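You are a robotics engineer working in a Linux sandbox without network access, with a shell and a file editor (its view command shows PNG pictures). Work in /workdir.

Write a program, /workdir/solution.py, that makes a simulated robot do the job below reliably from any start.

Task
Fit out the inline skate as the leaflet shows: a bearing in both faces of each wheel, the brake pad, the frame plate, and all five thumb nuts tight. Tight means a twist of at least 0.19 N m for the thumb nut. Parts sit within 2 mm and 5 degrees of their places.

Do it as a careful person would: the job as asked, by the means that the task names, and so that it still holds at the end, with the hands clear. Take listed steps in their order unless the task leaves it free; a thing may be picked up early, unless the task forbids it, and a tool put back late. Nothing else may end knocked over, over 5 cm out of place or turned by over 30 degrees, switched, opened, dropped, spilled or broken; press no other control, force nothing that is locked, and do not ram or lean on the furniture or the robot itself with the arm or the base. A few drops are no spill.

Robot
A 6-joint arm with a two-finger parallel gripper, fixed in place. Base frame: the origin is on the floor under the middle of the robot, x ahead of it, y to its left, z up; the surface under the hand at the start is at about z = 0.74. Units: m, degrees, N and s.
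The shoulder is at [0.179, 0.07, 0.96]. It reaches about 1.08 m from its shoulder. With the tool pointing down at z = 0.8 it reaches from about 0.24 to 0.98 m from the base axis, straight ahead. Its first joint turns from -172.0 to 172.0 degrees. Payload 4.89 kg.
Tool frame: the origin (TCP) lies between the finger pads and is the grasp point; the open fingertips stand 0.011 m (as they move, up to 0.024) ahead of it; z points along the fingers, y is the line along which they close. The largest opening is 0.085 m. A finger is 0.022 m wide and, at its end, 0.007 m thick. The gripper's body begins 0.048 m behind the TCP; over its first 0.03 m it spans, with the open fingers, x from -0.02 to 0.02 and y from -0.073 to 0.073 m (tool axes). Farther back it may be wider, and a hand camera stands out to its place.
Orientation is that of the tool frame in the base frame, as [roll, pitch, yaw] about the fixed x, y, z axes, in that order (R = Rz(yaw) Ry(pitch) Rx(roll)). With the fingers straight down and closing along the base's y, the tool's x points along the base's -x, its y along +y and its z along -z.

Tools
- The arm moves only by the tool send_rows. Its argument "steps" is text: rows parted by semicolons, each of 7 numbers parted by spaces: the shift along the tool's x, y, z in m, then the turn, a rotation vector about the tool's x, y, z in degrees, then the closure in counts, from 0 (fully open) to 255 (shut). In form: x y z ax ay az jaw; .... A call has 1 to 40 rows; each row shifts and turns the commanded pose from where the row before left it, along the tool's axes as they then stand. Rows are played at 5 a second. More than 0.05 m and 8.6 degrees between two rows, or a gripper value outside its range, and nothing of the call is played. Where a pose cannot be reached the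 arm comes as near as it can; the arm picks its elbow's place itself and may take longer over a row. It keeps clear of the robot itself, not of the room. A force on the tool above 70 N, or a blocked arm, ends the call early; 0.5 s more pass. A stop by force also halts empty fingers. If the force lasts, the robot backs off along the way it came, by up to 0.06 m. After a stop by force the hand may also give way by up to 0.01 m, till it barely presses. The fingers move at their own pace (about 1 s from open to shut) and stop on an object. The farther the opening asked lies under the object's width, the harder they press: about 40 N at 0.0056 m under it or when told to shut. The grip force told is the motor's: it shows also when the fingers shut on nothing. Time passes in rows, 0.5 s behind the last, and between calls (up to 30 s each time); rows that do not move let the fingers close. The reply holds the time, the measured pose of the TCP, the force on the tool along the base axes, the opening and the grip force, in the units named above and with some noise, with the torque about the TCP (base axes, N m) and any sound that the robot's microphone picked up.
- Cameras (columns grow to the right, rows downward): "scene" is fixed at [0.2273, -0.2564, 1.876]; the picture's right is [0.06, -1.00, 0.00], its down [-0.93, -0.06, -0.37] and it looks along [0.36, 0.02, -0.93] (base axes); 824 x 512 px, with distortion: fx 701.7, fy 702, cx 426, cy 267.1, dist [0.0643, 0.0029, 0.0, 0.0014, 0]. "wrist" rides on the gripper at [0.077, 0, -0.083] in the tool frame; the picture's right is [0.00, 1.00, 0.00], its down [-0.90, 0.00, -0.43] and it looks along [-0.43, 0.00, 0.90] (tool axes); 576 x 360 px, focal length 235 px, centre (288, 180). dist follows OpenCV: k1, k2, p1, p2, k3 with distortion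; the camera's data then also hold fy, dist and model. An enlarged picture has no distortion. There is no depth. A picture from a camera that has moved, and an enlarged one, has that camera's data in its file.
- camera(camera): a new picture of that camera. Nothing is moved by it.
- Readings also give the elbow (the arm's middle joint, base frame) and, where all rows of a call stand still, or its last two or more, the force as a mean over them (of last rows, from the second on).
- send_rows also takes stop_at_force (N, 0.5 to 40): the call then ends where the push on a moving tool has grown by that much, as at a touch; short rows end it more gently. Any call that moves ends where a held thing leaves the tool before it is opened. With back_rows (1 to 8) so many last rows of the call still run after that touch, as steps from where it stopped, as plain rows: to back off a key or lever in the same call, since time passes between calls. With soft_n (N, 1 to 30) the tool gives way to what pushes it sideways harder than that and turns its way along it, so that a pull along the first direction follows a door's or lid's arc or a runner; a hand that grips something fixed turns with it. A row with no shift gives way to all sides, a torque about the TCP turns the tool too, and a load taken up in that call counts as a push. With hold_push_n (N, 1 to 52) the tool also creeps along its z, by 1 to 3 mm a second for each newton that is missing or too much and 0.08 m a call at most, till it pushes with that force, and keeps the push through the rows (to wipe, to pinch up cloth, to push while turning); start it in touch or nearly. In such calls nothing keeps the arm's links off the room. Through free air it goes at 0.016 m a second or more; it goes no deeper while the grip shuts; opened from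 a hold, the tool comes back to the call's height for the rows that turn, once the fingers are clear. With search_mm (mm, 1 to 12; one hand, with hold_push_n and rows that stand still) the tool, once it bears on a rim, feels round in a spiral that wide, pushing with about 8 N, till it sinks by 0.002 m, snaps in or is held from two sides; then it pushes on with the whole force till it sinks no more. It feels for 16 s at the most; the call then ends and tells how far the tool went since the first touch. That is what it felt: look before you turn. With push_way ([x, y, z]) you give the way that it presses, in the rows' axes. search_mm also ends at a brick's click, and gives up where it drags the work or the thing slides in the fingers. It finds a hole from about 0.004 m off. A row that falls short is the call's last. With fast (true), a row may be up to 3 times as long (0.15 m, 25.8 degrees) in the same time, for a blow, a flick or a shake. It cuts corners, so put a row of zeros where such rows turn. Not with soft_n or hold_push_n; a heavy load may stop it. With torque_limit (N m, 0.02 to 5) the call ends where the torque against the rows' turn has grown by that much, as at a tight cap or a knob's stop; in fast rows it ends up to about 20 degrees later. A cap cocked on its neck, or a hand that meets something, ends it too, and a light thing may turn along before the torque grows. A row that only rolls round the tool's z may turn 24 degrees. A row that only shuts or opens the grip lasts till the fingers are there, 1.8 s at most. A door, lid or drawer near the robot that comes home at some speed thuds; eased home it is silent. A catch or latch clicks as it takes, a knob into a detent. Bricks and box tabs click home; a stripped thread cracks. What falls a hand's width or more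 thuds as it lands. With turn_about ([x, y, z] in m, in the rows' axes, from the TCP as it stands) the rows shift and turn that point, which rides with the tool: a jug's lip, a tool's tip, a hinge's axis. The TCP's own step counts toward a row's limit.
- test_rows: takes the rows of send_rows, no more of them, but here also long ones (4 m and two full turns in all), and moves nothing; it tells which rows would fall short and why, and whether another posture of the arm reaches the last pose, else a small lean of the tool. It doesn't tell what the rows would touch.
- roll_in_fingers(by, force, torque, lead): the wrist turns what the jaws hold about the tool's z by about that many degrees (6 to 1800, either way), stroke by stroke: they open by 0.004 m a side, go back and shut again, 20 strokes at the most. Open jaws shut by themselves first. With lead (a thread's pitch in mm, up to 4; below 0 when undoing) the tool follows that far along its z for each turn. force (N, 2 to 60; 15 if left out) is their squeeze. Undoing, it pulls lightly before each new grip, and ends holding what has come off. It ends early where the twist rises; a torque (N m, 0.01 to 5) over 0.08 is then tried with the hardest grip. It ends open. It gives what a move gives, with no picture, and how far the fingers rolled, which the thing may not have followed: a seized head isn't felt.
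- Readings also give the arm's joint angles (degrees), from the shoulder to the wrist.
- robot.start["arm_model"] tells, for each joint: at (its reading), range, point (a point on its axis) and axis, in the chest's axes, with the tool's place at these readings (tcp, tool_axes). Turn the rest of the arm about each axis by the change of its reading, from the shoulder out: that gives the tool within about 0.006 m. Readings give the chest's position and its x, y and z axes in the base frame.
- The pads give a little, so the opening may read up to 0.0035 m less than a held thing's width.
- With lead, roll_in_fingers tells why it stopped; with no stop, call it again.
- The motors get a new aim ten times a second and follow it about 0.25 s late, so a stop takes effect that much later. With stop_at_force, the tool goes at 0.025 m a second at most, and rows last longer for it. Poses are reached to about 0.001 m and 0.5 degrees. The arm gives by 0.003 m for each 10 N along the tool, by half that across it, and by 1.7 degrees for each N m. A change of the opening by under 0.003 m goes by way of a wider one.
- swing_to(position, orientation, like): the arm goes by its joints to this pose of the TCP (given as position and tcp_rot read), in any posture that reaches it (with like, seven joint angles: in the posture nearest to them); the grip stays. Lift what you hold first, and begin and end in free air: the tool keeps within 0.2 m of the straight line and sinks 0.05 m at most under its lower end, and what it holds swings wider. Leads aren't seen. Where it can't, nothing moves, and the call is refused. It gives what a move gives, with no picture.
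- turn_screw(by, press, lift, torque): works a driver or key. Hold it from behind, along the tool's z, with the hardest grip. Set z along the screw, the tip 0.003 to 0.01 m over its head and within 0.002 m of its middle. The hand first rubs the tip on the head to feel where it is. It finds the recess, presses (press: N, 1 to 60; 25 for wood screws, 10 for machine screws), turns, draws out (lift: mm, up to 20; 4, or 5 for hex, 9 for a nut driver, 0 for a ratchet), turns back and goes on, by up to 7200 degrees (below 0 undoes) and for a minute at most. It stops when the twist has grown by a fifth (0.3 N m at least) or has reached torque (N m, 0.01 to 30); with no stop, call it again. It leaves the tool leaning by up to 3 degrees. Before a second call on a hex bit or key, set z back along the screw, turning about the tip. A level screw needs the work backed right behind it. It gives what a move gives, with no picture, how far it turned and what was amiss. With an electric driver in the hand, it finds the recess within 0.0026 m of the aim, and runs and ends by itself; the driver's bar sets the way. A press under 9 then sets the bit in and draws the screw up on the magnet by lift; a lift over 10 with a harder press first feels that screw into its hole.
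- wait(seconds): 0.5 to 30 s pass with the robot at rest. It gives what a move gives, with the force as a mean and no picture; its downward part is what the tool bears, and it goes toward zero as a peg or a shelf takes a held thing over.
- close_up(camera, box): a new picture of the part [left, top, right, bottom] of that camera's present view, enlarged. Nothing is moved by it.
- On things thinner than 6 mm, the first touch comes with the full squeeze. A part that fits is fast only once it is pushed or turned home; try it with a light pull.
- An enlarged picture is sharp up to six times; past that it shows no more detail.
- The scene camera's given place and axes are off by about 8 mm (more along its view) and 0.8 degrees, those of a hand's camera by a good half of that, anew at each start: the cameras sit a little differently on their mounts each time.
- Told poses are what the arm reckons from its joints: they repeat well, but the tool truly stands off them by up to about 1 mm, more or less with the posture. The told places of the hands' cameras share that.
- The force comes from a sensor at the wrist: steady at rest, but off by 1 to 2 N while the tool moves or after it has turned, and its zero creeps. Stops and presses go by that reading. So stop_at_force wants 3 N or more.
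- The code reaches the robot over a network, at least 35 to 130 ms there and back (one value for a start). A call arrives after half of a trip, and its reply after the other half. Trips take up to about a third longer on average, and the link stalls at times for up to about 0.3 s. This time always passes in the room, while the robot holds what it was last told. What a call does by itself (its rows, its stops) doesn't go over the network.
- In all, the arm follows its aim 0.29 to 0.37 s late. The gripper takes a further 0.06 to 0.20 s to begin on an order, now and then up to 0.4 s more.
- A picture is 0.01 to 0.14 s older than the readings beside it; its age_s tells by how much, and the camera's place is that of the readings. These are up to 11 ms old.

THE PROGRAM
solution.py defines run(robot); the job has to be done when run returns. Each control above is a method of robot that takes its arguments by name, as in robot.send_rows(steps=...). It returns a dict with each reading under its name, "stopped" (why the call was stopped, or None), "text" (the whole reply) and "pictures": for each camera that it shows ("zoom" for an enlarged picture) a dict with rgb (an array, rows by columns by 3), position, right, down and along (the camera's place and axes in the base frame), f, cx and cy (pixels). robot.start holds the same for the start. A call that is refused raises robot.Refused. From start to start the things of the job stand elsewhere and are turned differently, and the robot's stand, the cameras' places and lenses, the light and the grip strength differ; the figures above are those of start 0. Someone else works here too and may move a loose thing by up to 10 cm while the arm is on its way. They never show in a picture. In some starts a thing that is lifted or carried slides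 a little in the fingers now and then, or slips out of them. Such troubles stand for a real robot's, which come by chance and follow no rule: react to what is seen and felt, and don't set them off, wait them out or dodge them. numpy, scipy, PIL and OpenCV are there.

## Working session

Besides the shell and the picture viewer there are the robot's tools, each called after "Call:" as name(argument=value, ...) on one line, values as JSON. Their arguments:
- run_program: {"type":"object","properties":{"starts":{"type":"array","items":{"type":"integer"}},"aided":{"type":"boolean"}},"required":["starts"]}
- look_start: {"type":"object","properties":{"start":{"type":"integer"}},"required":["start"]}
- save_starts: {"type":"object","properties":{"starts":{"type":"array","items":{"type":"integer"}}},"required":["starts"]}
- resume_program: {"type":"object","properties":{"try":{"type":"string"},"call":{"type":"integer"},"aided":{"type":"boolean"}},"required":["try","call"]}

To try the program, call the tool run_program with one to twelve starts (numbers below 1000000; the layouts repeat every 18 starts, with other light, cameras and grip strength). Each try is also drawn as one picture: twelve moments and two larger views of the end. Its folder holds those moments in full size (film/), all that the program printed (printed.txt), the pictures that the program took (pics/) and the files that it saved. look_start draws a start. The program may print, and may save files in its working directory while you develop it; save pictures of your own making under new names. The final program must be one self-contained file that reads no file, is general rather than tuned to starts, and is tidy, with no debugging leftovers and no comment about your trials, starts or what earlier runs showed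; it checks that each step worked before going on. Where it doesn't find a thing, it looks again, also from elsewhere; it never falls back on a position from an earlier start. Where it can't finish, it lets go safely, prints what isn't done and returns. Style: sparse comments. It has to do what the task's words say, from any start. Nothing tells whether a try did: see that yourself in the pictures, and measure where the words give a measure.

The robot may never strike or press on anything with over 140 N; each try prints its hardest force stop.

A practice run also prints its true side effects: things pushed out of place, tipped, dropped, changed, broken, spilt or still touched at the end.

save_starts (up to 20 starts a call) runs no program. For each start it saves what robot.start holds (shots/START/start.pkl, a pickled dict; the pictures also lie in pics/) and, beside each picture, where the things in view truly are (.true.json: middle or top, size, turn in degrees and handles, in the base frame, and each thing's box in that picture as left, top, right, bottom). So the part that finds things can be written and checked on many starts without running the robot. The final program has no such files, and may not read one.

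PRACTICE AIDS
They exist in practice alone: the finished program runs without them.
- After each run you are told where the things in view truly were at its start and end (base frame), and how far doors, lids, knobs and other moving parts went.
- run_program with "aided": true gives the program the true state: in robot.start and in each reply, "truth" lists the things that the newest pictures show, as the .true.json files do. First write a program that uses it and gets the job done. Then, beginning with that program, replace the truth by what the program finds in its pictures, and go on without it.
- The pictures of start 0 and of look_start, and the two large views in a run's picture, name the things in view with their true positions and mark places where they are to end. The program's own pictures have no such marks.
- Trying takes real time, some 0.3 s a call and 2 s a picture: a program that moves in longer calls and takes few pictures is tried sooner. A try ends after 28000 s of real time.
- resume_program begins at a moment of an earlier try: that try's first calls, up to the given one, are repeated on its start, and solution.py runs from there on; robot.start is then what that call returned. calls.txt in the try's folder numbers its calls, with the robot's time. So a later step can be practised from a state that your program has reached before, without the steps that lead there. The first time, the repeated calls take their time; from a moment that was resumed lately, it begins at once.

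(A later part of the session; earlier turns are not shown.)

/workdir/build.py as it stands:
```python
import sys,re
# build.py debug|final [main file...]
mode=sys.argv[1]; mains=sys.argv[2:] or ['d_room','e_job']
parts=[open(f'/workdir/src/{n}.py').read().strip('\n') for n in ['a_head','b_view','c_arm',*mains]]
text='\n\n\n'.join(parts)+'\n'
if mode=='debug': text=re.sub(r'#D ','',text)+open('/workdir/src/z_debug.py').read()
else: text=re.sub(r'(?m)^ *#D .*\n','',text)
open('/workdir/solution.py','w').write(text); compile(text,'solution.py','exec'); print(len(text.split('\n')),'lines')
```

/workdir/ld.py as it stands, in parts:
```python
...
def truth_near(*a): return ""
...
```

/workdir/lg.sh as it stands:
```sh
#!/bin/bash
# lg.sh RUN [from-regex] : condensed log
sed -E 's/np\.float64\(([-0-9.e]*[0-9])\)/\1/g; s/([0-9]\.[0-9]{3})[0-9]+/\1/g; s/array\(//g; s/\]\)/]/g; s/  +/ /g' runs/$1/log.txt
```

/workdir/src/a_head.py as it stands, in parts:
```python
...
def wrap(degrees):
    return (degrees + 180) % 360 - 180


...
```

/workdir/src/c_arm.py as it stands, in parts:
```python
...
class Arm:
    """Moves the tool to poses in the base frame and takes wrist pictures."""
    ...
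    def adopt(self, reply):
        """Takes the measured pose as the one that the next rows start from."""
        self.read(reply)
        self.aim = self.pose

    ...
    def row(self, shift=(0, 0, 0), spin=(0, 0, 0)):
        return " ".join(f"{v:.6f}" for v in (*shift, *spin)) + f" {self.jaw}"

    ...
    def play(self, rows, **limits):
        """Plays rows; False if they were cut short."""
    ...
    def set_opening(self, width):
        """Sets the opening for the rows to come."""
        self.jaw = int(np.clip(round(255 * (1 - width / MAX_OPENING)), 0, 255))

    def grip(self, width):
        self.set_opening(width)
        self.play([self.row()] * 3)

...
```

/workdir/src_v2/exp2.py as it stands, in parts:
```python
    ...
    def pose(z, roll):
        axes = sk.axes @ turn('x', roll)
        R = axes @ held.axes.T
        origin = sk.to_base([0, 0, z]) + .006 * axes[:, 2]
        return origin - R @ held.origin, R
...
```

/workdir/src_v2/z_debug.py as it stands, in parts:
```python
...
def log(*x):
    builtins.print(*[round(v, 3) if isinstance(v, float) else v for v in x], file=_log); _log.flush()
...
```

View /workdir/runs/020_start22/film.png

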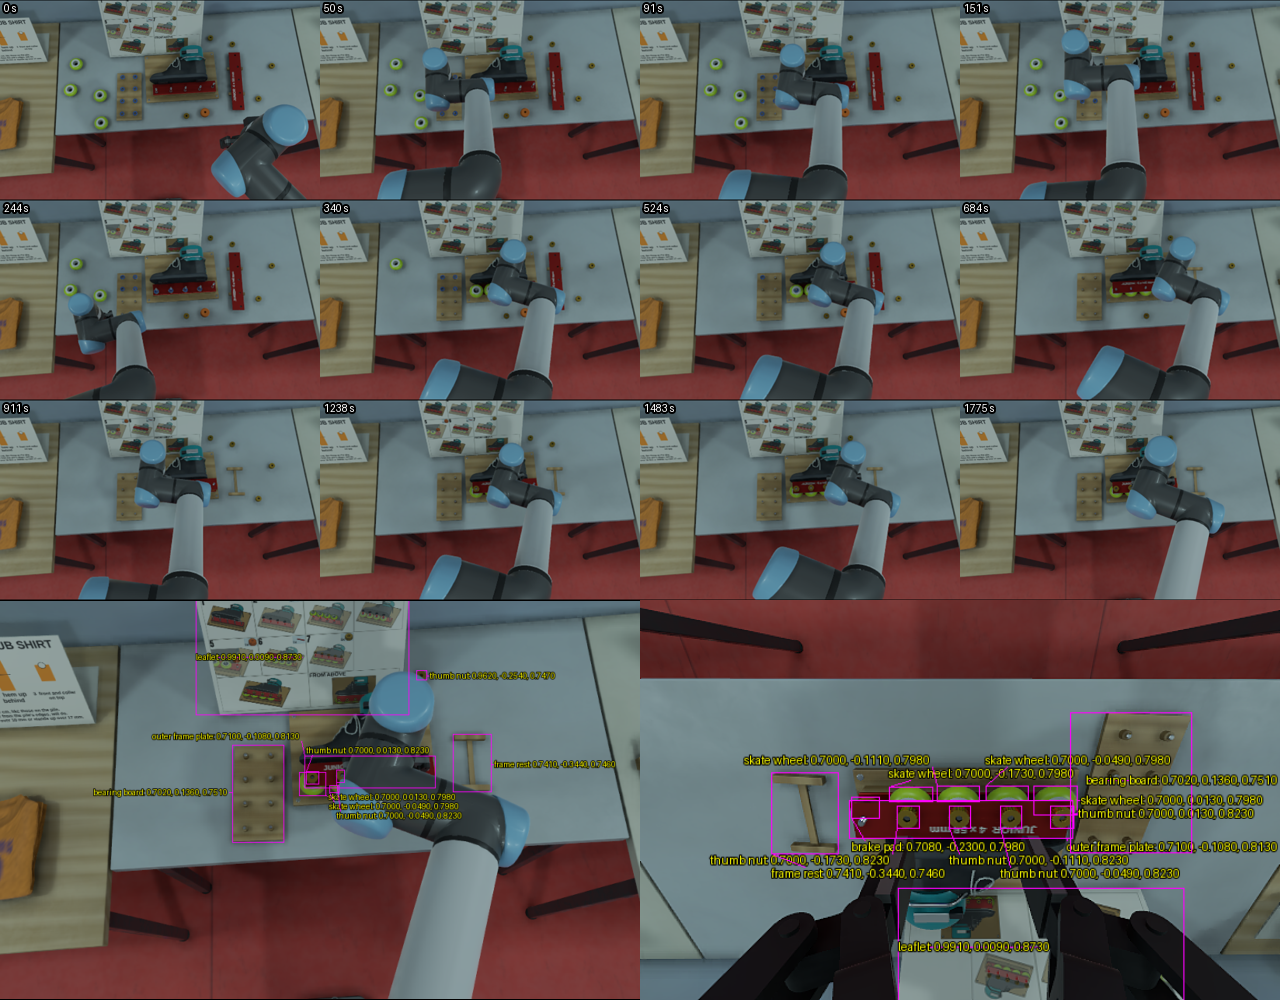

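```bash
cd /workdir && cat > src/x_b.py <<'EOF'
def run(robot):
    a = Arm(robot); a.set_opening(0.037)
    def nut():
        robot.camera(camera="wrist"); log("   nut", truth_near("nut", a.pose.origin))
    def spin(deg, per=10, **k):
        n = int(np.ceil(abs(deg) / per))
        a.play([a.row(spin=(0, 0, deg / n))] * n + [a.row()] * 3, **k); a.adopt(a.reply)
        log("   moment", a.reply["moment"], a.reply["stopped"])
    log(robot.start["text"])
    nut()
    spin(-150, 24)
    for stroke in range(5):
        a.grip(0); log("   moment", a.reply["moment"])
        for k in range(5):
            spin(20, 5, torque_limit=0.24)
            if a.reply["stopped"]: nut()
        nut()
        a.grip(0.037); log("   moment", a.reply["moment"])
        spin(-wrap(-a.pose.yaw + robot.start["tcp_rot"][2]) - 150, 24)
    for t in (0.2, 0.22, 0.24, 0.26):
        r = robot.roll_in_fingers(by=120, force=15, torque=t, lead=0.01); log(t, r["text"]); a.adopt(r); nut()
EOF
python3 build.py debug d_room e_job x_b
```

```text
1746 lines
```

Call:
resume_program(try="020_start53", call=432, aided=true)

```text
start 53: the program crashed; ended at 938 s after 0 calls; force stops 0; side effects: none; picture: runs/021_start53/film.png
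truly, at the start (base frame, m): ball bearing middle [0.785, -0.04, 0.76], turned -136.0 degrees; ball bearing middle [0.744, -0.079, 0.76], turned -136.0 degrees; ball bearing middle [0.824, -0.08, 0.76], turned -136.0 degrees; ball bearing middle [0.783, -0.119, 0.76], turned -136.0 degrees; ball bearing middle [0.863, -0.121, 0.76], turned -136.0 degrees; ball bearing middle [0.822, -0.16, 0.76], turned -136.0 degrees; ball bearing middle [0.902, -0.161, 0.76], turned -136.0 degrees; ball bearing middle [0.861, -0.2, 0.76], turned -136.0 degrees; skate wheel middle [0.617, -0.08, 0.751], turned 136.0 degrees; skate wheel middle [0.862, 0.143, 0.751], turned 41.0 degrees; skate wheel middle [0.959, -0.002, 0.751], turned 175.0 degrees; skate wheel middle [1.111, -0.181, 0.751], turned -178.0 degrees; brake pad middle [0.47, -0.673, 0.751], turned -133.0 degrees; outer frame plate middle [0.517, -0.552, 0.755], turned -55.0 degrees; thumb nut middle [0.382, -0.349, 0.747], turned 6.0 degrees; thumb nut middle [0.513, -0.431, 0.747], turned -34.0 degrees
truly, at the end (base frame, m): skate wheel middle [0.681, -0.168, 0.798], turned 151.0 degrees; skate wheel middle [0.637, -0.212, 0.798], turned 40.0 degrees; skate wheel middle [0.593, -0.256, 0.798], turned 175.0 degrees; skate wheel middle [0.549, -0.299, 0.798], turned -172.0 degrees; brake pad middle [0.515, -0.345, 0.798], turned -134.0 degrees; outer frame plate middle [0.603, -0.261, 0.813], turned -135.0 degrees; thumb nut middle [0.382, -0.349, 0.747], turned 6.0 degrees; thumb nut middle [0.345, -0.497, 0.747], turned -5.0 degrees; thumb nut middle [0.311, -0.443, 0.747], turned 0.0 degrees; thumb nut middle [0.681, -0.168, 0.824], turned -10.0 degrees; bearing board middle [0.823, -0.12, 0.751], turned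 -136.0 degrees; leaflet middle [0.897, -0.366, 0.873], turned -134.0 degrees; frame rest middle [0.517, -0.552, 0.746], turned -55.0 degrees
Traceback (most recent call last):
  File "solution.py", line 1743, in run
    try: _run(Counting(robot))
         ~~~~^^^^^^^^^^^^^^^^^
  File "solution.py", line 1682, in run
    a = Arm(robot); a.set_opening(0.037)
  File "solution.py", line 651, in __init__
    self.lens = View(robot.start["pictures"]["wrist"], np.zeros(6))
                     ~~~~~~~~~~~~~~~~~~~~~~~^^^^^^^^^
KeyError: 'wrist'
```

```bash
cd /workdir && sed -i 's/    a = Arm(robot); a.set_opening(0.037)/    robot.start = robot.camera(camera="wrist"); a = Arm(robot); a.set_opening(0.037)/' src/x_b.py && python3 build.py debug d_room e_job x_b
```

```text
1746 lines
```

Call:
resume_program(try="020_start53", call=432, aided=true)

```text
start 53: the program crashed; ended at 938 s after 1 calls; force stops 0; side effects: none; picture: runs/022_start53/film.png
truly, at the start (base frame, m): ball bearing middle [0.785, -0.04, 0.76], turned -136.0 degrees; ball bearing middle [0.744, -0.079, 0.76], turned -136.0 degrees; ball bearing middle [0.824, -0.08, 0.76], turned -136.0 degrees; ball bearing middle [0.783, -0.119, 0.76], turned -136.0 degrees; ball bearing middle [0.863, -0.121, 0.76], turned -136.0 degrees; ball bearing middle [0.822, -0.16, 0.76], turned -136.0 degrees; ball bearing middle [0.902, -0.161, 0.76], turned -136.0 degrees; ball bearing middle [0.861, -0.2, 0.76], turned -136.0 degrees; skate wheel middle [0.617, -0.08, 0.751], turned 136.0 degrees; skate wheel middle [0.862, 0.143, 0.751], turned 41.0 degrees; skate wheel middle [0.959, -0.002, 0.751], turned 175.0 degrees; skate wheel middle [1.111, -0.181, 0.751], turned -178.0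 degrees; brake pad middle [0.47, -0.673, 0.751], turned -133.0 degrees; outer frame plate middle [0.517, -0.552, 0.755], turned -55.0 degrees; thumb nut middle [0.382, -0.349, 0.747], turned 6.0 degrees; thumb nut middle [0.513, -0.431, 0.747], turned -34.0 degrees
truly, at the end (base frame, m): skate wheel middle [0.681, -0.168, 0.798], turned 151.0 degrees; skate wheel middle [0.637, -0.212, 0.798], turned 40.0 degrees; skate wheel middle [0.593, -0.256, 0.798], turned 175.0 degrees; skate wheel middle [0.549, -0.299, 0.798], turned -172.0 degrees; brake pad middle [0.515, -0.345, 0.798], turned -134.0 degrees; outer frame plate middle [0.603, -0.261, 0.813], turned -135.0 degrees; thumb nut middle [0.382, -0.349, 0.747], turned 6.0 degrees; thumb nut middle [0.345, -0.497, 0.747], turned -5.0 degrees; thumb nut middle [0.311, -0.443, 0.747], turned 0.0 degrees; thumb nut middle [0.681, -0.168, 0.824], turned -10.0 degrees; bearing board middle [0.823, -0.12, 0.751], turned -136.0 degrees; leaflet middle [0.897, -0.366, 0.873], turned -134.0 degrees; frame rest middle [0.517, -0.552, 0.746], turned -55.0 degrees
Traceback (most recent call last):
  File "solution.py", line 1743, in run
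    try: _run(Counting(robot))
         ~~~~^^^^^^^^^^^^^^^^^
  File "solution.py", line 1682, in run
    robot.start = robot.camera(camera="wrist"); a = Arm(robot); a.set_opening(0.037)
                                                    ~~~^^^^^^^
  File "solution.py", line 655, in __init__
    self.adopt(robot.start)
    ~~~~~~~~~~^^^^^^^^^^^^^
  File "solution.py", line 664, in adopt
    self.read(reply)
    ~~~~~~~~~^^^^^^^
  File "solution.py", line 659, in read
    self.pose = Frame(np.array(reply["position"]) - np.mean(self.biases, 0), turn("xyz", reply["tcp_rot"]))
                               ~~~~~^^^^^^^^^^^^
KeyError: 'position'
```

```bash
cd /workdir; ./lg.sh 022_start53 | sed -E 's/w[0-9]+ //' | cut -c1-300
```

```text
Traceback (most recent call last):
 File "solution.py", line 1743, in run
 try: _run(Counting(robot))
 ~~~~^^^^^^^^^^^^^^^^^
 File "solution.py", line 1682, in run
 robot.start = robot.camera(camera="wrist"); a = Arm(robot); a.set_opening(0.037)
 ~~~^^^^^^^
 File "solution.py", line 655, in __init__
 self.adopt(robot.start)
 ~~~~~~~~~~^^^^^^^^^^^^^
 File "solution.py", line 664, in adopt
 self.read(reply)
 ~~~~~~~~~^^^^^^^
 File "solution.py", line 659, in read
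 self.pose = Frame(np.reply["position"] - np.mean(self.biases, 0), turn("xyz", reply["tcp_rot"])
 ~~~~~^^^^^^^^^^^^
KeyError: 'position'
```

```bash
cd /workdir && sed -i 's/robot.start = robot.camera(camera="wrist");/robot.start = dict(robot.start, pictures=robot.camera(camera="wrist")["pictures"]);/' src/x_b.py && python3 build.py debug d_room e_job x_b
```

```text
1746 lines
```

Call:
resume_program(try="020_start53", call=432, aided=true)

```text
start 53: the program ran to its end; ended at 1074 s after 63 calls; force stops 0; side effects: none; picture: runs/023_start53/film.png
truly, at the start (base frame, m): ball bearing middle [0.785, -0.04, 0.76], turned -136.0 degrees; ball bearing middle [0.744, -0.079, 0.76], turned -136.0 degrees; ball bearing middle [0.824, -0.08, 0.76], turned -136.0 degrees; ball bearing middle [0.783, -0.119, 0.76], turned -136.0 degrees; ball bearing middle [0.863, -0.121, 0.76], turned -136.0 degrees; ball bearing middle [0.822, -0.16, 0.76], turned -136.0 degrees; ball bearing middle [0.902, -0.161, 0.76], turned -136.0 degrees; ball bearing middle [0.861, -0.2, 0.76], turned -136.0 degrees; skate wheel middle [0.617, -0.08, 0.751], turned 136.0 degrees; skate wheel middle [0.862, 0.143, 0.751], turned 41.0 degrees; skate wheel middle [0.959, -0.002, 0.751], turned 175.0 degrees; skate wheel middle [1.111, -0.181, 0.751], turned -178.0 degrees; brake pad middle [0.47, -0.673, 0.751], turned -133.0 degrees; outer frame plate middle [0.517, -0.552, 0.755], turned -55.0 degrees; thumb nut middle [0.382, -0.349, 0.747], turned 6.0 degrees; thumb nut middle [0.513, -0.431, 0.747], turned -34.0 degrees
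truly, at the end (base frame, m): skate wheel middle [0.681, -0.168, 0.798], turned 151.0 degrees; skate wheel middle [0.637, -0.212, 0.798], turned 40.0 degrees; skate wheel middle [0.593, -0.256, 0.798], turned 175.0 degrees; skate wheel middle [0.549, -0.299, 0.798], turned -172.0 degrees; brake pad middle [0.515, -0.345, 0.798], turned -134.0 degrees; outer frame plate middle [0.603, -0.261, 0.813], turned -135.0 degrees; thumb nut middle [0.382, -0.349, 0.747], turned 6.0 degrees; thumb nut middle [0.345, -0.497, 0.747], turned -5.0 degrees; thumb nut middle [0.311, -0.443, 0.747], turned 0.0 degrees; thumb nut middle [0.681, -0.168, 0.823], turned 112.0 degrees; bearing board middle [0.823, -0.12, 0.751], turned -136.0 degrees; leaflet middle [0.897, -0.366, 0.873], turned -134.0 degrees; frame rest middle [0.517, -0.552, 0.746], turned -55.0 degrees
```

```bash
cd /workdir; ./lg.sh 023_start53 | sed -E 's/w[0-9]+ //' | cut -c1-300
```

```text
time_s: 938.0
position: [0.679, -0.167, 0.844]
tcp_rot: [179.8, 0.3, 5.8]
wrist_force: [-0.8, -4.4, 0.3]
mean force: [-1.01, -4.25, 0.21]
moment: [0.59, -0.02, 0.09]
opening: 0.037
gripper_force: 0.1
joint angles: [-27.1, 30.9, 0.0, 96.6, 127.3, 90.3, 147.2]
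elbow: [0.257, -0.093, 1.324]
chest position: [-0.0, -0.0, 0.960]
chest axes: [[1.0, 0.0, 0.0], [0.0, 1.0, 0.0], [0.0, 0.0, 1.0]]
fingers rolled: 900.0
strokes: 6
 nut ([0.681, -0.168, 0.824], -10.0, 0, [0.817, 0.831]
 3 940.9 spin 10 [ 680. -167.8 844.2] yaw -24 lag 150.1 F [0.5, 1.6, -0.1] op 0.038 0.1 
 moment [-0.22, 0.06, -0.01] None
 4 942.6 grip 3 [ 680.1 -167.5 844.2] yaw -24 lag 0.4 F [1.1, 2.9, -0.4] op 0.024 24.0 
 moment [-0.17, 0.03, 0.01]
 5 944.8 spin 7 {'torque_limit': 0.24} [ 680.2 -167.3 844.1] yaw -44 lag 20.4 F [0.1, 1.6, 0.2] op 0.024 23.6 
 moment [0.39, -0.17, 0.01] None
 6 946.9 spin 7 {'torque_limit': 0.24} [ 680.5 -167.1 844. ] yaw -64 lag 20.5 F [0.9, 2.2, 0.4] op 0.024 24.0 
 moment [0.17, 0.05, 0.04] None
 7 949.1 spin 7 {'torque_limit': 0.24} [ 680.8 -167.1 843.9] yaw -84 lag 20.3 F [-0.1, 1.7, -0.1] op 0.024 24.0 
 moment [0.24, -0.05, 0.02] None
 8 951.2 spin 7 {'torque_limit': 0.24} [ 680.9 -167. 843.8] yaw -104 lag 20.3 F [4.3, 1.7, 0.0] op 0.024 23.9 
 moment [0.12, 0.03, 0.05] None
 9 953.3 spin 7 {'torque_limit': 0.24} [ 681.1 -167.1 843.9] yaw -124 lag 20.2 F [4.9, 1.5, 0.1] op 0.024 23.4 
 moment [0.17, -0.02, 0.02] None
 nut ([0.681, -0.168, 0.824], -110.0, 0, [0.817, 0.831]
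 11 955.4 grip 3 [ 681.1 -167.1 843.9] yaw -124 lag 0.1 F [-0.2, -0.6, 0.0] op 0.038 0.0 
 moment [0.07, 0.0, 0.01]
 12 957.7 spin 8 [ 680. -167.8 844.5] yaw -24 lag 101.7 F [1.2, 5.2, -0.3] op 0.038 0.0 
 moment [-0.7, 0.12, -0.05] None
 13 959.6 grip 3 [ 680.2 -167.3 844.6] yaw -24 lag 0.6 F [2.0, 7.3, 0.2] op 0.025 24.1 
 moment [-0.65, 0.05, -0.05]
 14 961.7 spin 7 {'torque_limit': 0.24} [ 680.2 -167.1 844.6] yaw -44 lag 20.7 F [0.8, 2.0, 0.1] op 0.025 23.4 
 moment [0.23, -0.01, 0.03] None
 15 963.8 spin 7 {'torque_limit': 0.24} [ 680.5 -167. 844.6] yaw -64 lag 20.4 F [-0.5, 2.3, -0.3] op 0.025 23.4 
 moment [0.13, -0.12, 0.06] None
 16 966.0 spin 7 {'torque_limit': 0.24} [ 680.7 -166.9 844.5] yaw -84 lag 20.1 F [0.4, 2.5, 0.3] op 0.025 23.9 
 moment [0.16, 0.02, 0.03] None
 17 968.1 spin 7 {'torque_limit': 0.24} [ 681. -167. 844.2] yaw -104 lag 20.4 F [4.3, 1.5, 0.5] op 0.025 24.0 
 moment [0.19, 0.09, 0.01] None
 18 970.2 spin 7 {'torque_limit': 0.24} [ 681.1 -167. 844.2] yaw -124 lag 20.2 F [3.4, 1.7, 0.2] op 0.025 23.9 
 moment [0.19, -0.13, 0.02] None
 nut ([0.681, -0.168, 0.823], 151.0, 0, [0.816, 0.83]
 20 972.2 grip 3 [ 681.2 -167. 844.2] yaw -124 lag 0.1 F [-0.9, -0.9, 0.1] op 0.037 0.0 
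 moment [0.12, -0.12, 0.0]
 21 974.6 spin 8 [ 680. -167.7 844.3] yaw -24 lag 101.3 F [0.6, 4.1, 0.0] op 0.037 0.1 
 moment [-0.55, 0.04, -0.06] None
 22 976.3 grip 3 [ 680.1 -167.2 844.2] yaw -24 lag 0.6 F [2.1, 6.4, 0.3] op 0.025 23.6 
 moment [-0.51, 0.07, -0.04]
 23 978.8 spin 7 {'torque_limit': 0.24} [ 680.3 -167.1 844.1] yaw -44 lag 20.6 F [0.3, 1.8, 0.1] op 0.025 23.5 
 moment [0.23, -0.02, 0.14] None
 24 981.1 spin 7 {'torque_limit': 0.24} [ 680.5 -167.1 844.1] yaw -64 lag 20.5 F [0.7, 2.1, -0.2] op 0.024 23.7 
 moment [0.21, -0.05, 0.0] None
 25 982.5 spin 7 {'torque_limit': 0.24} [ 680.6 -167.7 844.1] yaw -77 lag 13.1 F [0.4, -0.8, 0.7] op 0.024 23.6 ['stopped in row 4: the torque grew by the amount asked; the commanded pose is now the measured one']
 moment [0.12, -0.08, -0.08] stopped in row 4: the torque grew by the amount asked; the commanded pose is now the measured one
 nut ([0.681, -0.168, 0.823], 119.0, 0, [0.816, 0.83]
 27 983.6 spin 7 {'torque_limit': 0.24} [ 680.6 -167.5 844.1] yaw -80 lag 3.3 F [0.5, 0.3, -0.3] op 0.024 24.2 ['stopped in row 3: the torque grew by the amount asked; the commanded pose is now the measured one']
 moment [-0.09, 0.04, -0.16] stopped in row 3: the torque grew by the amount asked; the commanded pose is now the measured one
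 nut ([0.681, -0.168, 0.823], 116.0, 0, [0.816, 0.83]
 29 984.8 spin 7 {'torque_limit': 0.24} [ 680.6 -167.5 844. ] yaw -83 lag 3.0 F [0.6, -0.8, -0.2] op 0.024 23.7 ['stopped in row 3: the torque grew by the amount asked; the commanded pose is now the measured one']
 moment [0.14, 0.05, -0.13] stopped in row 3: the torque grew by the amount asked; the commanded pose is now the measured one
 nut ([0.681, -0.168, 0.823], 113.0, 0, [0.816, 0.83]
 nut ([0.681, -0.168, 0.823], 113.0, 0, [0.816, 0.83]
 32 986.5 grip 3 [ 680.6 -167.5 844. ] yaw -82 lag 0.6 F [0.0, -0.6, 0.1] op 0.038 0.0 
 moment [0.12, -0.03, 0.0]
 33 988.4 spin 6 [ 680.5 -167.4 844. ] yaw -24 lag 58.8 F [0.1, 3.2, -0.4] op 0.038 0.0 
 moment [-0.39, -0.04, -0.01] None
 34 990.1 grip 3 [ 680.5 -167.6 844. ] yaw -24 lag 0.2 F [-0.1, 2.3, -0.1] op 0.024 24.0 
 moment [-0.38, -0.01, 0.03]
 35 992.6 spin 7 {'torque_limit': 0.24} [ 680.4 -167.5 843.9] yaw -44 lag 20.2 F [0.4, -1.4, -0.1] op 0.025 23.8 
 moment [0.19, 0.05, 0.06] None
 36 995.2 spin 7 {'torque_limit': 0.24} [ 680.5 -167.3 843.9] yaw -64 lag 20.1 F [0.0, -1.1, 0.3] op 0.025 23.8 
 moment [0.15, 0.02, 0.18] None
 37 997.3 spin 7 {'torque_limit': 0.24} [ 680.6 -167.2 843.8] yaw -84 lag 20.3 F [-0.2, -1.7, 0.0] op 0.024 23.6 
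 moment [0.22, -0.02, 0.16] None
 38 999.4 spin 7 {'torque_limit': 0.24} [ 681.1 -167.1 843.8] yaw -104 lag 20.6 F [0.2, -0.8, -0.2] op 0.025 23.8 
 moment [0.11, 0.01, 0.07] None
 39 1001.9 spin 7 {'torque_limit': 0.24} [ 680.5 -168.1 843.8] yaw -124 lag 21.2 F [-1.5, -1.5, 0.2] op 0.025 23.8 
 moment [-0.01, 0.04, 0.15] None
 nut ([0.681, -0.168, 0.823], 112.0, 0, [0.816, 0.83]
 41 1003.5 grip 3 [ 680.5 -168.2 843.8] yaw -124 lag 0.1 F [0.1, -0.2, 0.4] op 0.037 0.2 
 moment [0.02, 0.05, 0.0]
 42 1005.9 spin 8 [ 680.3 -168. 844.3] yaw -24 lag 100.4 F [1.1, 4.6, 0.1] op 0.037 0.0 
 moment [-0.61, 0.08, -0.06] None
 43 1007.6 grip 3 [ 680.4 -167.8 844.3] yaw -24 lag 0.2 F [1.5, 5.7, 0.2] op 0.024 23.6 
 moment [-0.6, 0.05, -0.04]
 44 1008.6 spin 7 {'torque_limit': 0.24} [ 680.4 -167.8 844.3] yaw -27 lag 2.6 F [0.3, 0.8, -0.1] op 0.024 23.5 ['stopped in row 3: the torque grew by the amount asked; the commanded pose is now the measured one']
 moment [-0.1, 0.04, 0.01] stopped in row 3: the torque grew by the amount asked; the commanded pose is now the measured one
 nut ([0.681, -0.168, 0.823], 112.0, 0, [0.816, 0.83]
 46 1009.7 spin 7 {'torque_limit': 0.24} [ 680.3 -167.7 844.2] yaw -29 lag 2.3 F [0.4, -0.4, 0.3] op 0.025 23.9 ['stopped in row 3: the torque grew by the amount asked; the commanded pose is now the measured one']
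 moment [0.06, 0.02, -0.04] stopped in row 3: the torque grew by the amount asked; the commanded pose is now the measured one
 nut ([0.681, -0.168, 0.823], 112.0, 0, [0.816, 0.83]
 48 1012.3 spin 7 {'torque_limit': 0.24} [ 680.4 -167.6 844.2] yaw -48 lag 19.6 F [-0.3, -1.4, 0.0] op 0.024 24.3 
 moment [0.22, -0.03, 0.0] None
 49 1013.5 spin 7 {'torque_limit': 0.24} [ 680.5 -167.3 844.1] yaw -55 lag 6.9 F [0.1, -0.5, -0.5] op 0.024 23.9 ['stopped in row 4: the torque grew by the amount asked; the commanded pose is now the measured one']
 moment [0.04, 0.0, -0.05] stopped in row 4: the torque grew by the amount asked; the commanded pose is now the measured one
 nut ([0.681, -0.168, 0.823], 112.0, 0, [0.816, 0.83]
 51 1014.7 spin 7 {'torque_limit': 0.24} [ 680.5 -167.2 844.1] yaw -58 lag 2.7 F [0.1, -0.1, 0.1] op 0.024 23.6 ['stopped in row 3: the torque grew by the amount asked; the commanded pose is now the measured one']
 moment [0.01, 0.02, 0.0] stopped in row 3: the torque grew by the amount asked; the commanded pose is now the measured one
 nut ([0.681, -0.168, 0.823], 112.0, 0, [0.816, 0.83]
 nut ([0.681, -0.168, 0.823], 112.0, 0, [0.816, 0.83]
 54 1016.6 grip 3 [ 680.5 -167.2 844.1] yaw -57 lag 0.4 F [0.2, -0.1, 0.0] op 0.038 0.1 
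 moment [0.01, 0.02, 0.0]
 55 1018.3 spin 5 [ 680.4 -167.2 844. ] yaw -24 lag 33.3 F [0.4, 2.2, 0.2] op 0.038 0.1 
 moment [-0.3, 0.04, -0.04] None
0.2 time_s: 1030.7
position: [0.680, -0.167, 0.844]
tcp_rot: [-179.9, -0.1, 153.7]
wrist_force: [0.2, 2.0, 0.4]
mean force: [0.28, 2.14, 0.38]
moment: [-0.31, 0.0, -0.03]
opening: 0.037
gripper_force: 0.1
joint angles: [-27.1, 30.8, 0.0, 96.7, 127.5, 90.1, -0.7]
elbow: [0.256, -0.092, 1.324]
chest position: [-0.0, -0.0, 0.960]
chest axes: [[1.0, 0.0, 0.0], [0.0, 1.0, 0.0], [0.0, 0.0, 1.0]]
fingers rolled: 0.0
strokes: 2
stopped: the twist at the wrist rose to the torque asked for
 nut ([0.681, -0.168, 0.823], 112.0, 0, [0.816, 0.83]
0.22 time_s: 1046.6
position: [0.680, -0.167, 0.843]
tcp_rot: [-179.9, -0.1, 124.5]
wrist_force: [-0.3, 0.4, 0.0]
mean force: [-0.06, 0.32, 0.15]
moment: [-0.06, -0.04, 0.01]
opening: 0.037
gripper_force: 0.1
joint angles: [-27.1, 30.9, 0.0, 96.7, 127.4, 90.0, 28.4]
elbow: [0.256, -0.092, 1.324]
chest position: [-0.0, -0.0, 0.960]
chest axes: [[1.0, 0.0, 0.0], [0.0, 1.0, 0.0], [0.0, 0.0, 1.0]]
fingers rolled: 47.0
strokes: 2
stopped: the twist at the wrist rose to the torque asked for
 nut ([0.681, -0.168, 0.823], 112.0, 0, [0.816, 0.83]
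0.24 time_s: 1056.3
position: [0.680, -0.167, 0.843]
tcp_rot: [-179.8, -0.1, 4.7]
wrist_force: [-1.4, -4.5, 0.5]
mean force: [-1.06, -4.19, 0.43]
moment: [0.59, -0.14, 0.05]
opening: 0.037
gripper_force: 0.2
joint angles: [-27.2, 30.8, 0.0, 96.8, 127.6, 89.8, 148.0]
elbow: [0.257, -0.094, 1.325]
chest position: [-0.0, -0.0, 0.960]
chest axes: [[1.0, 0.0, 0.0], [0.0, 1.0, 0.0], [0.0, 0.0, 1.0]]
fingers rolled: 120.0
strokes: 2
 nut ([0.681, -0.168, 0.823], 112.0, 0, [0.816, 0.83]
0.26 time_s: 1073.7
position: [0.678, -0.168, 0.843]
tcp_rot: [-179.6, -0.2, 4.7]
wrist_force: [-0.5, -4.3, 0.5]
mean force: [-0.7, -3.89, -0.03]
moment: [0.57, -0.02, 0.03]
opening: 0.037
gripper_force: 0.1
joint angles: [-27.5, 30.8, 0.0, 97.0, 127.7, 89.6, 147.9]
elbow: [0.256, -0.093, 1.325]
chest position: [-0.0, -0.0, 0.960]
chest axes: [[1.0, 0.0, 0.0], [0.0, 1.0, 0.0], [0.0, 0.0, 1.0]]
fingers rolled: 120.0
strokes: 2
 nut ([0.681, -0.168, 0.823], 112.0, 0, [0.816, 0.83]
```

```bash
cd /workdir && cat > src/x_b.py <<'EOF'
def run(robot):
    robot.start = dict(robot.start, pictures=robot.camera(camera="wrist")["pictures"]); a = Arm(robot); a.set_opening(0.037)
    global trace
    trace = lambda *x: None
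    def nut():
        robot.camera(camera="wrist"); return truth_near("nut", a.pose.origin)[1]
    def spin(deg, per=10, **k):
        n = int(np.ceil(abs(deg) / per))
        a.play([a.row(spin=(0, 0, deg / n))] * n, **k); a.adopt(a.reply)
        return a.reply["moment"][2]
    def series(tag, n, deg, per, look=False):
        out = []
        for _ in range(n):
            m = spin(deg, per); out.append((round(wrap(a.pose.yaw + 180)), m, nut()) if look else m)
        log(tag, out, "" if look else np.mean(out))
    spin(-150, 24)
    series("free", 20, 4, 2)
    spin(-80, 24)
    a.grip(0); spin(100, 10); a.grip(0.037); spin(-100, 24); a.grip(0); spin(90, 10); log(nut()); a.grip(0.037); spin(-90, 24)
    a.grip(0)
    series("seat", 30, 4, 2, True)
    for per in (1, 2, 5, 10):
        a.grip(0.037); spin(-wrap(-a.pose.yaw + robot.start["tcp_rot"][2]) - 150, 24); a.grip(0)
        series("slip %g" % per, 12, 10, per); log(nut())
    a.grip(0.037); spin(-120, 24)
    series("free", 12, 10, 5)
EOF
python3 build.py debug d_room e_job x_b
```

```text
1751 lines
```

Call:
resume_program(try="020_start53", call=432, aided=true)

```text
start 53: the program ran to its end; ended at 1138 s after 171 calls; force stops 0; side effects: none; picture: runs/024_start53/film.png
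truly, at the start (base frame, m): ball bearing middle [0.785, -0.04, 0.76], turned -136.0 degrees; ball bearing middle [0.744, -0.079, 0.76], turned -136.0 degrees; ball bearing middle [0.824, -0.08, 0.76], turned -136.0 degrees; ball bearing middle [0.783, -0.119, 0.76], turned -136.0 degrees; ball bearing middle [0.863, -0.121, 0.76], turned -136.0 degrees; ball bearing middle [0.822, -0.16, 0.76], turned -136.0 degrees; ball bearing middle [0.902, -0.161, 0.76], turned -136.0 degrees; ball bearing middle [0.861, -0.2, 0.76], turned -136.0 degrees; skate wheel middle [0.617, -0.08, 0.751], turned 136.0 degrees; skate wheel middle [0.862, 0.143, 0.751], turned 41.0 degrees; skate wheel middle [0.959, -0.002, 0.751], turned 175.0 degrees; skate wheel middle [1.111, -0.181, 0.751], turned -178.0 degrees; brake pad middle [0.47, -0.673, 0.751], turned -133.0 degrees; outer frame plate middle [0.517, -0.552, 0.755], turned -55.0 degrees; thumb nut middle [0.382, -0.349, 0.747], turned 6.0 degrees; thumb nut middle [0.513, -0.431, 0.747], turned -34.0 degrees
truly, at the end (base frame, m): skate wheel middle [0.681, -0.168, 0.798], turned 151.0 degrees; skate wheel middle [0.637, -0.212, 0.798], turned 40.0 degrees; skate wheel middle [0.593, -0.256, 0.798], turned 175.0 degrees; skate wheel middle [0.549, -0.299, 0.798], turned -172.0 degrees; brake pad middle [0.515, -0.345, 0.798], turned -134.0 degrees; outer frame plate middle [0.603, -0.261, 0.813], turned -135.0 degrees; thumb nut middle [0.382, -0.349, 0.747], turned 6.0 degrees; thumb nut middle [0.345, -0.497, 0.747], turned -5.0 degrees; thumb nut middle [0.311, -0.443, 0.747], turned 0.0 degrees; thumb nut middle [0.681, -0.168, 0.823], turned 112.0 degrees; bearing board middle [0.823, -0.12, 0.751], turned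 -136.0 degrees; leaflet middle [0.897, -0.366, 0.873], turned -134.0 degrees; frame rest middle [0.517, -0.552, 0.746], turned -55.0 degrees
```

```bash
cd /workdir; ./lg.sh $(ls runs | tail -1) | cut -c1-900
```

```text
free [0.02, 0.01, 0.03, -0.02, 0.01, 0.03, 0.0, 0.02, 0.0, 0.02, 0.01, 0.01, 0.03, 0.02, 0.03, 0.05, 0.03, 0.04, 0.03, 0.03] 0.02
160.0
seat [(-28, 0.02, 156.0), (-32, 0.02, 152.0), (-36, 0.0, 148.0), (-40, 0.02, 144.0), (-44, 0.03, 140.0), (-48, 0.1, 136.0), (-52, 0.06, 135.0), (-56, 0.0, 135.0), (-60, 0.1, 134.0), (-64, 0.15, 131.0), (-68, 0.17, 128.0), (-72, 0.21, 125.0), (-76, 0.26, 122.0), (-80, 0.29, 119.0), (-84, 0.22, 119.0), (-88, 0.21, 119.0), (-92, 0.17, 119.0), (-96, 0.11, 119.0), (-100, 0.09, 119.0), (-104, 0.14, 119.0), (-108, 0.18, 119.0), (-112, 0.3, 117.0), (-116, 0.23, 117.0), (-120, 0.16, 117.0), (-124, 0.19, 117.0), (-128, 0.14, 117.0), (-132, 0.11, 117.0), (-136, 0.14, 117.0), (-140, 0.26, 117.0), (-144, 0.34, 116.0)] 
slip 1 [0.12, 0.04, 0.3, 0.16, 0.05, 0.28, 0.16, 0.08, 0.34, 0.21, 0.11, 0.31] 0.18
114.0
slip 2 [0.21, 0.06, 0.17, 0.19, 0.13, 0.21, 0.23, 0.12, 0.21, 0.25, 0.14, 0.22] 0.178
112.0
slip 5 [0.18, 0.08, 0.19, 0.17, 0.12, 0.2, 0.19, 0.13, 0.22, 0.23, 0.12, 0.23] 0.172
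112.0
slip 10 [0.17, 0.09, 0.18, 0.21, 0.07, 0.18, 0.19, 0.12, 0.22, 0.22, 0.14, 0.24] 0.169
112.0
free [0.01, -0.01, 0.02, 0.0, 0.03, 0.03, 0.04, 0.04, 0.04, 0.04, 0.04, 0.07] 0.029
```

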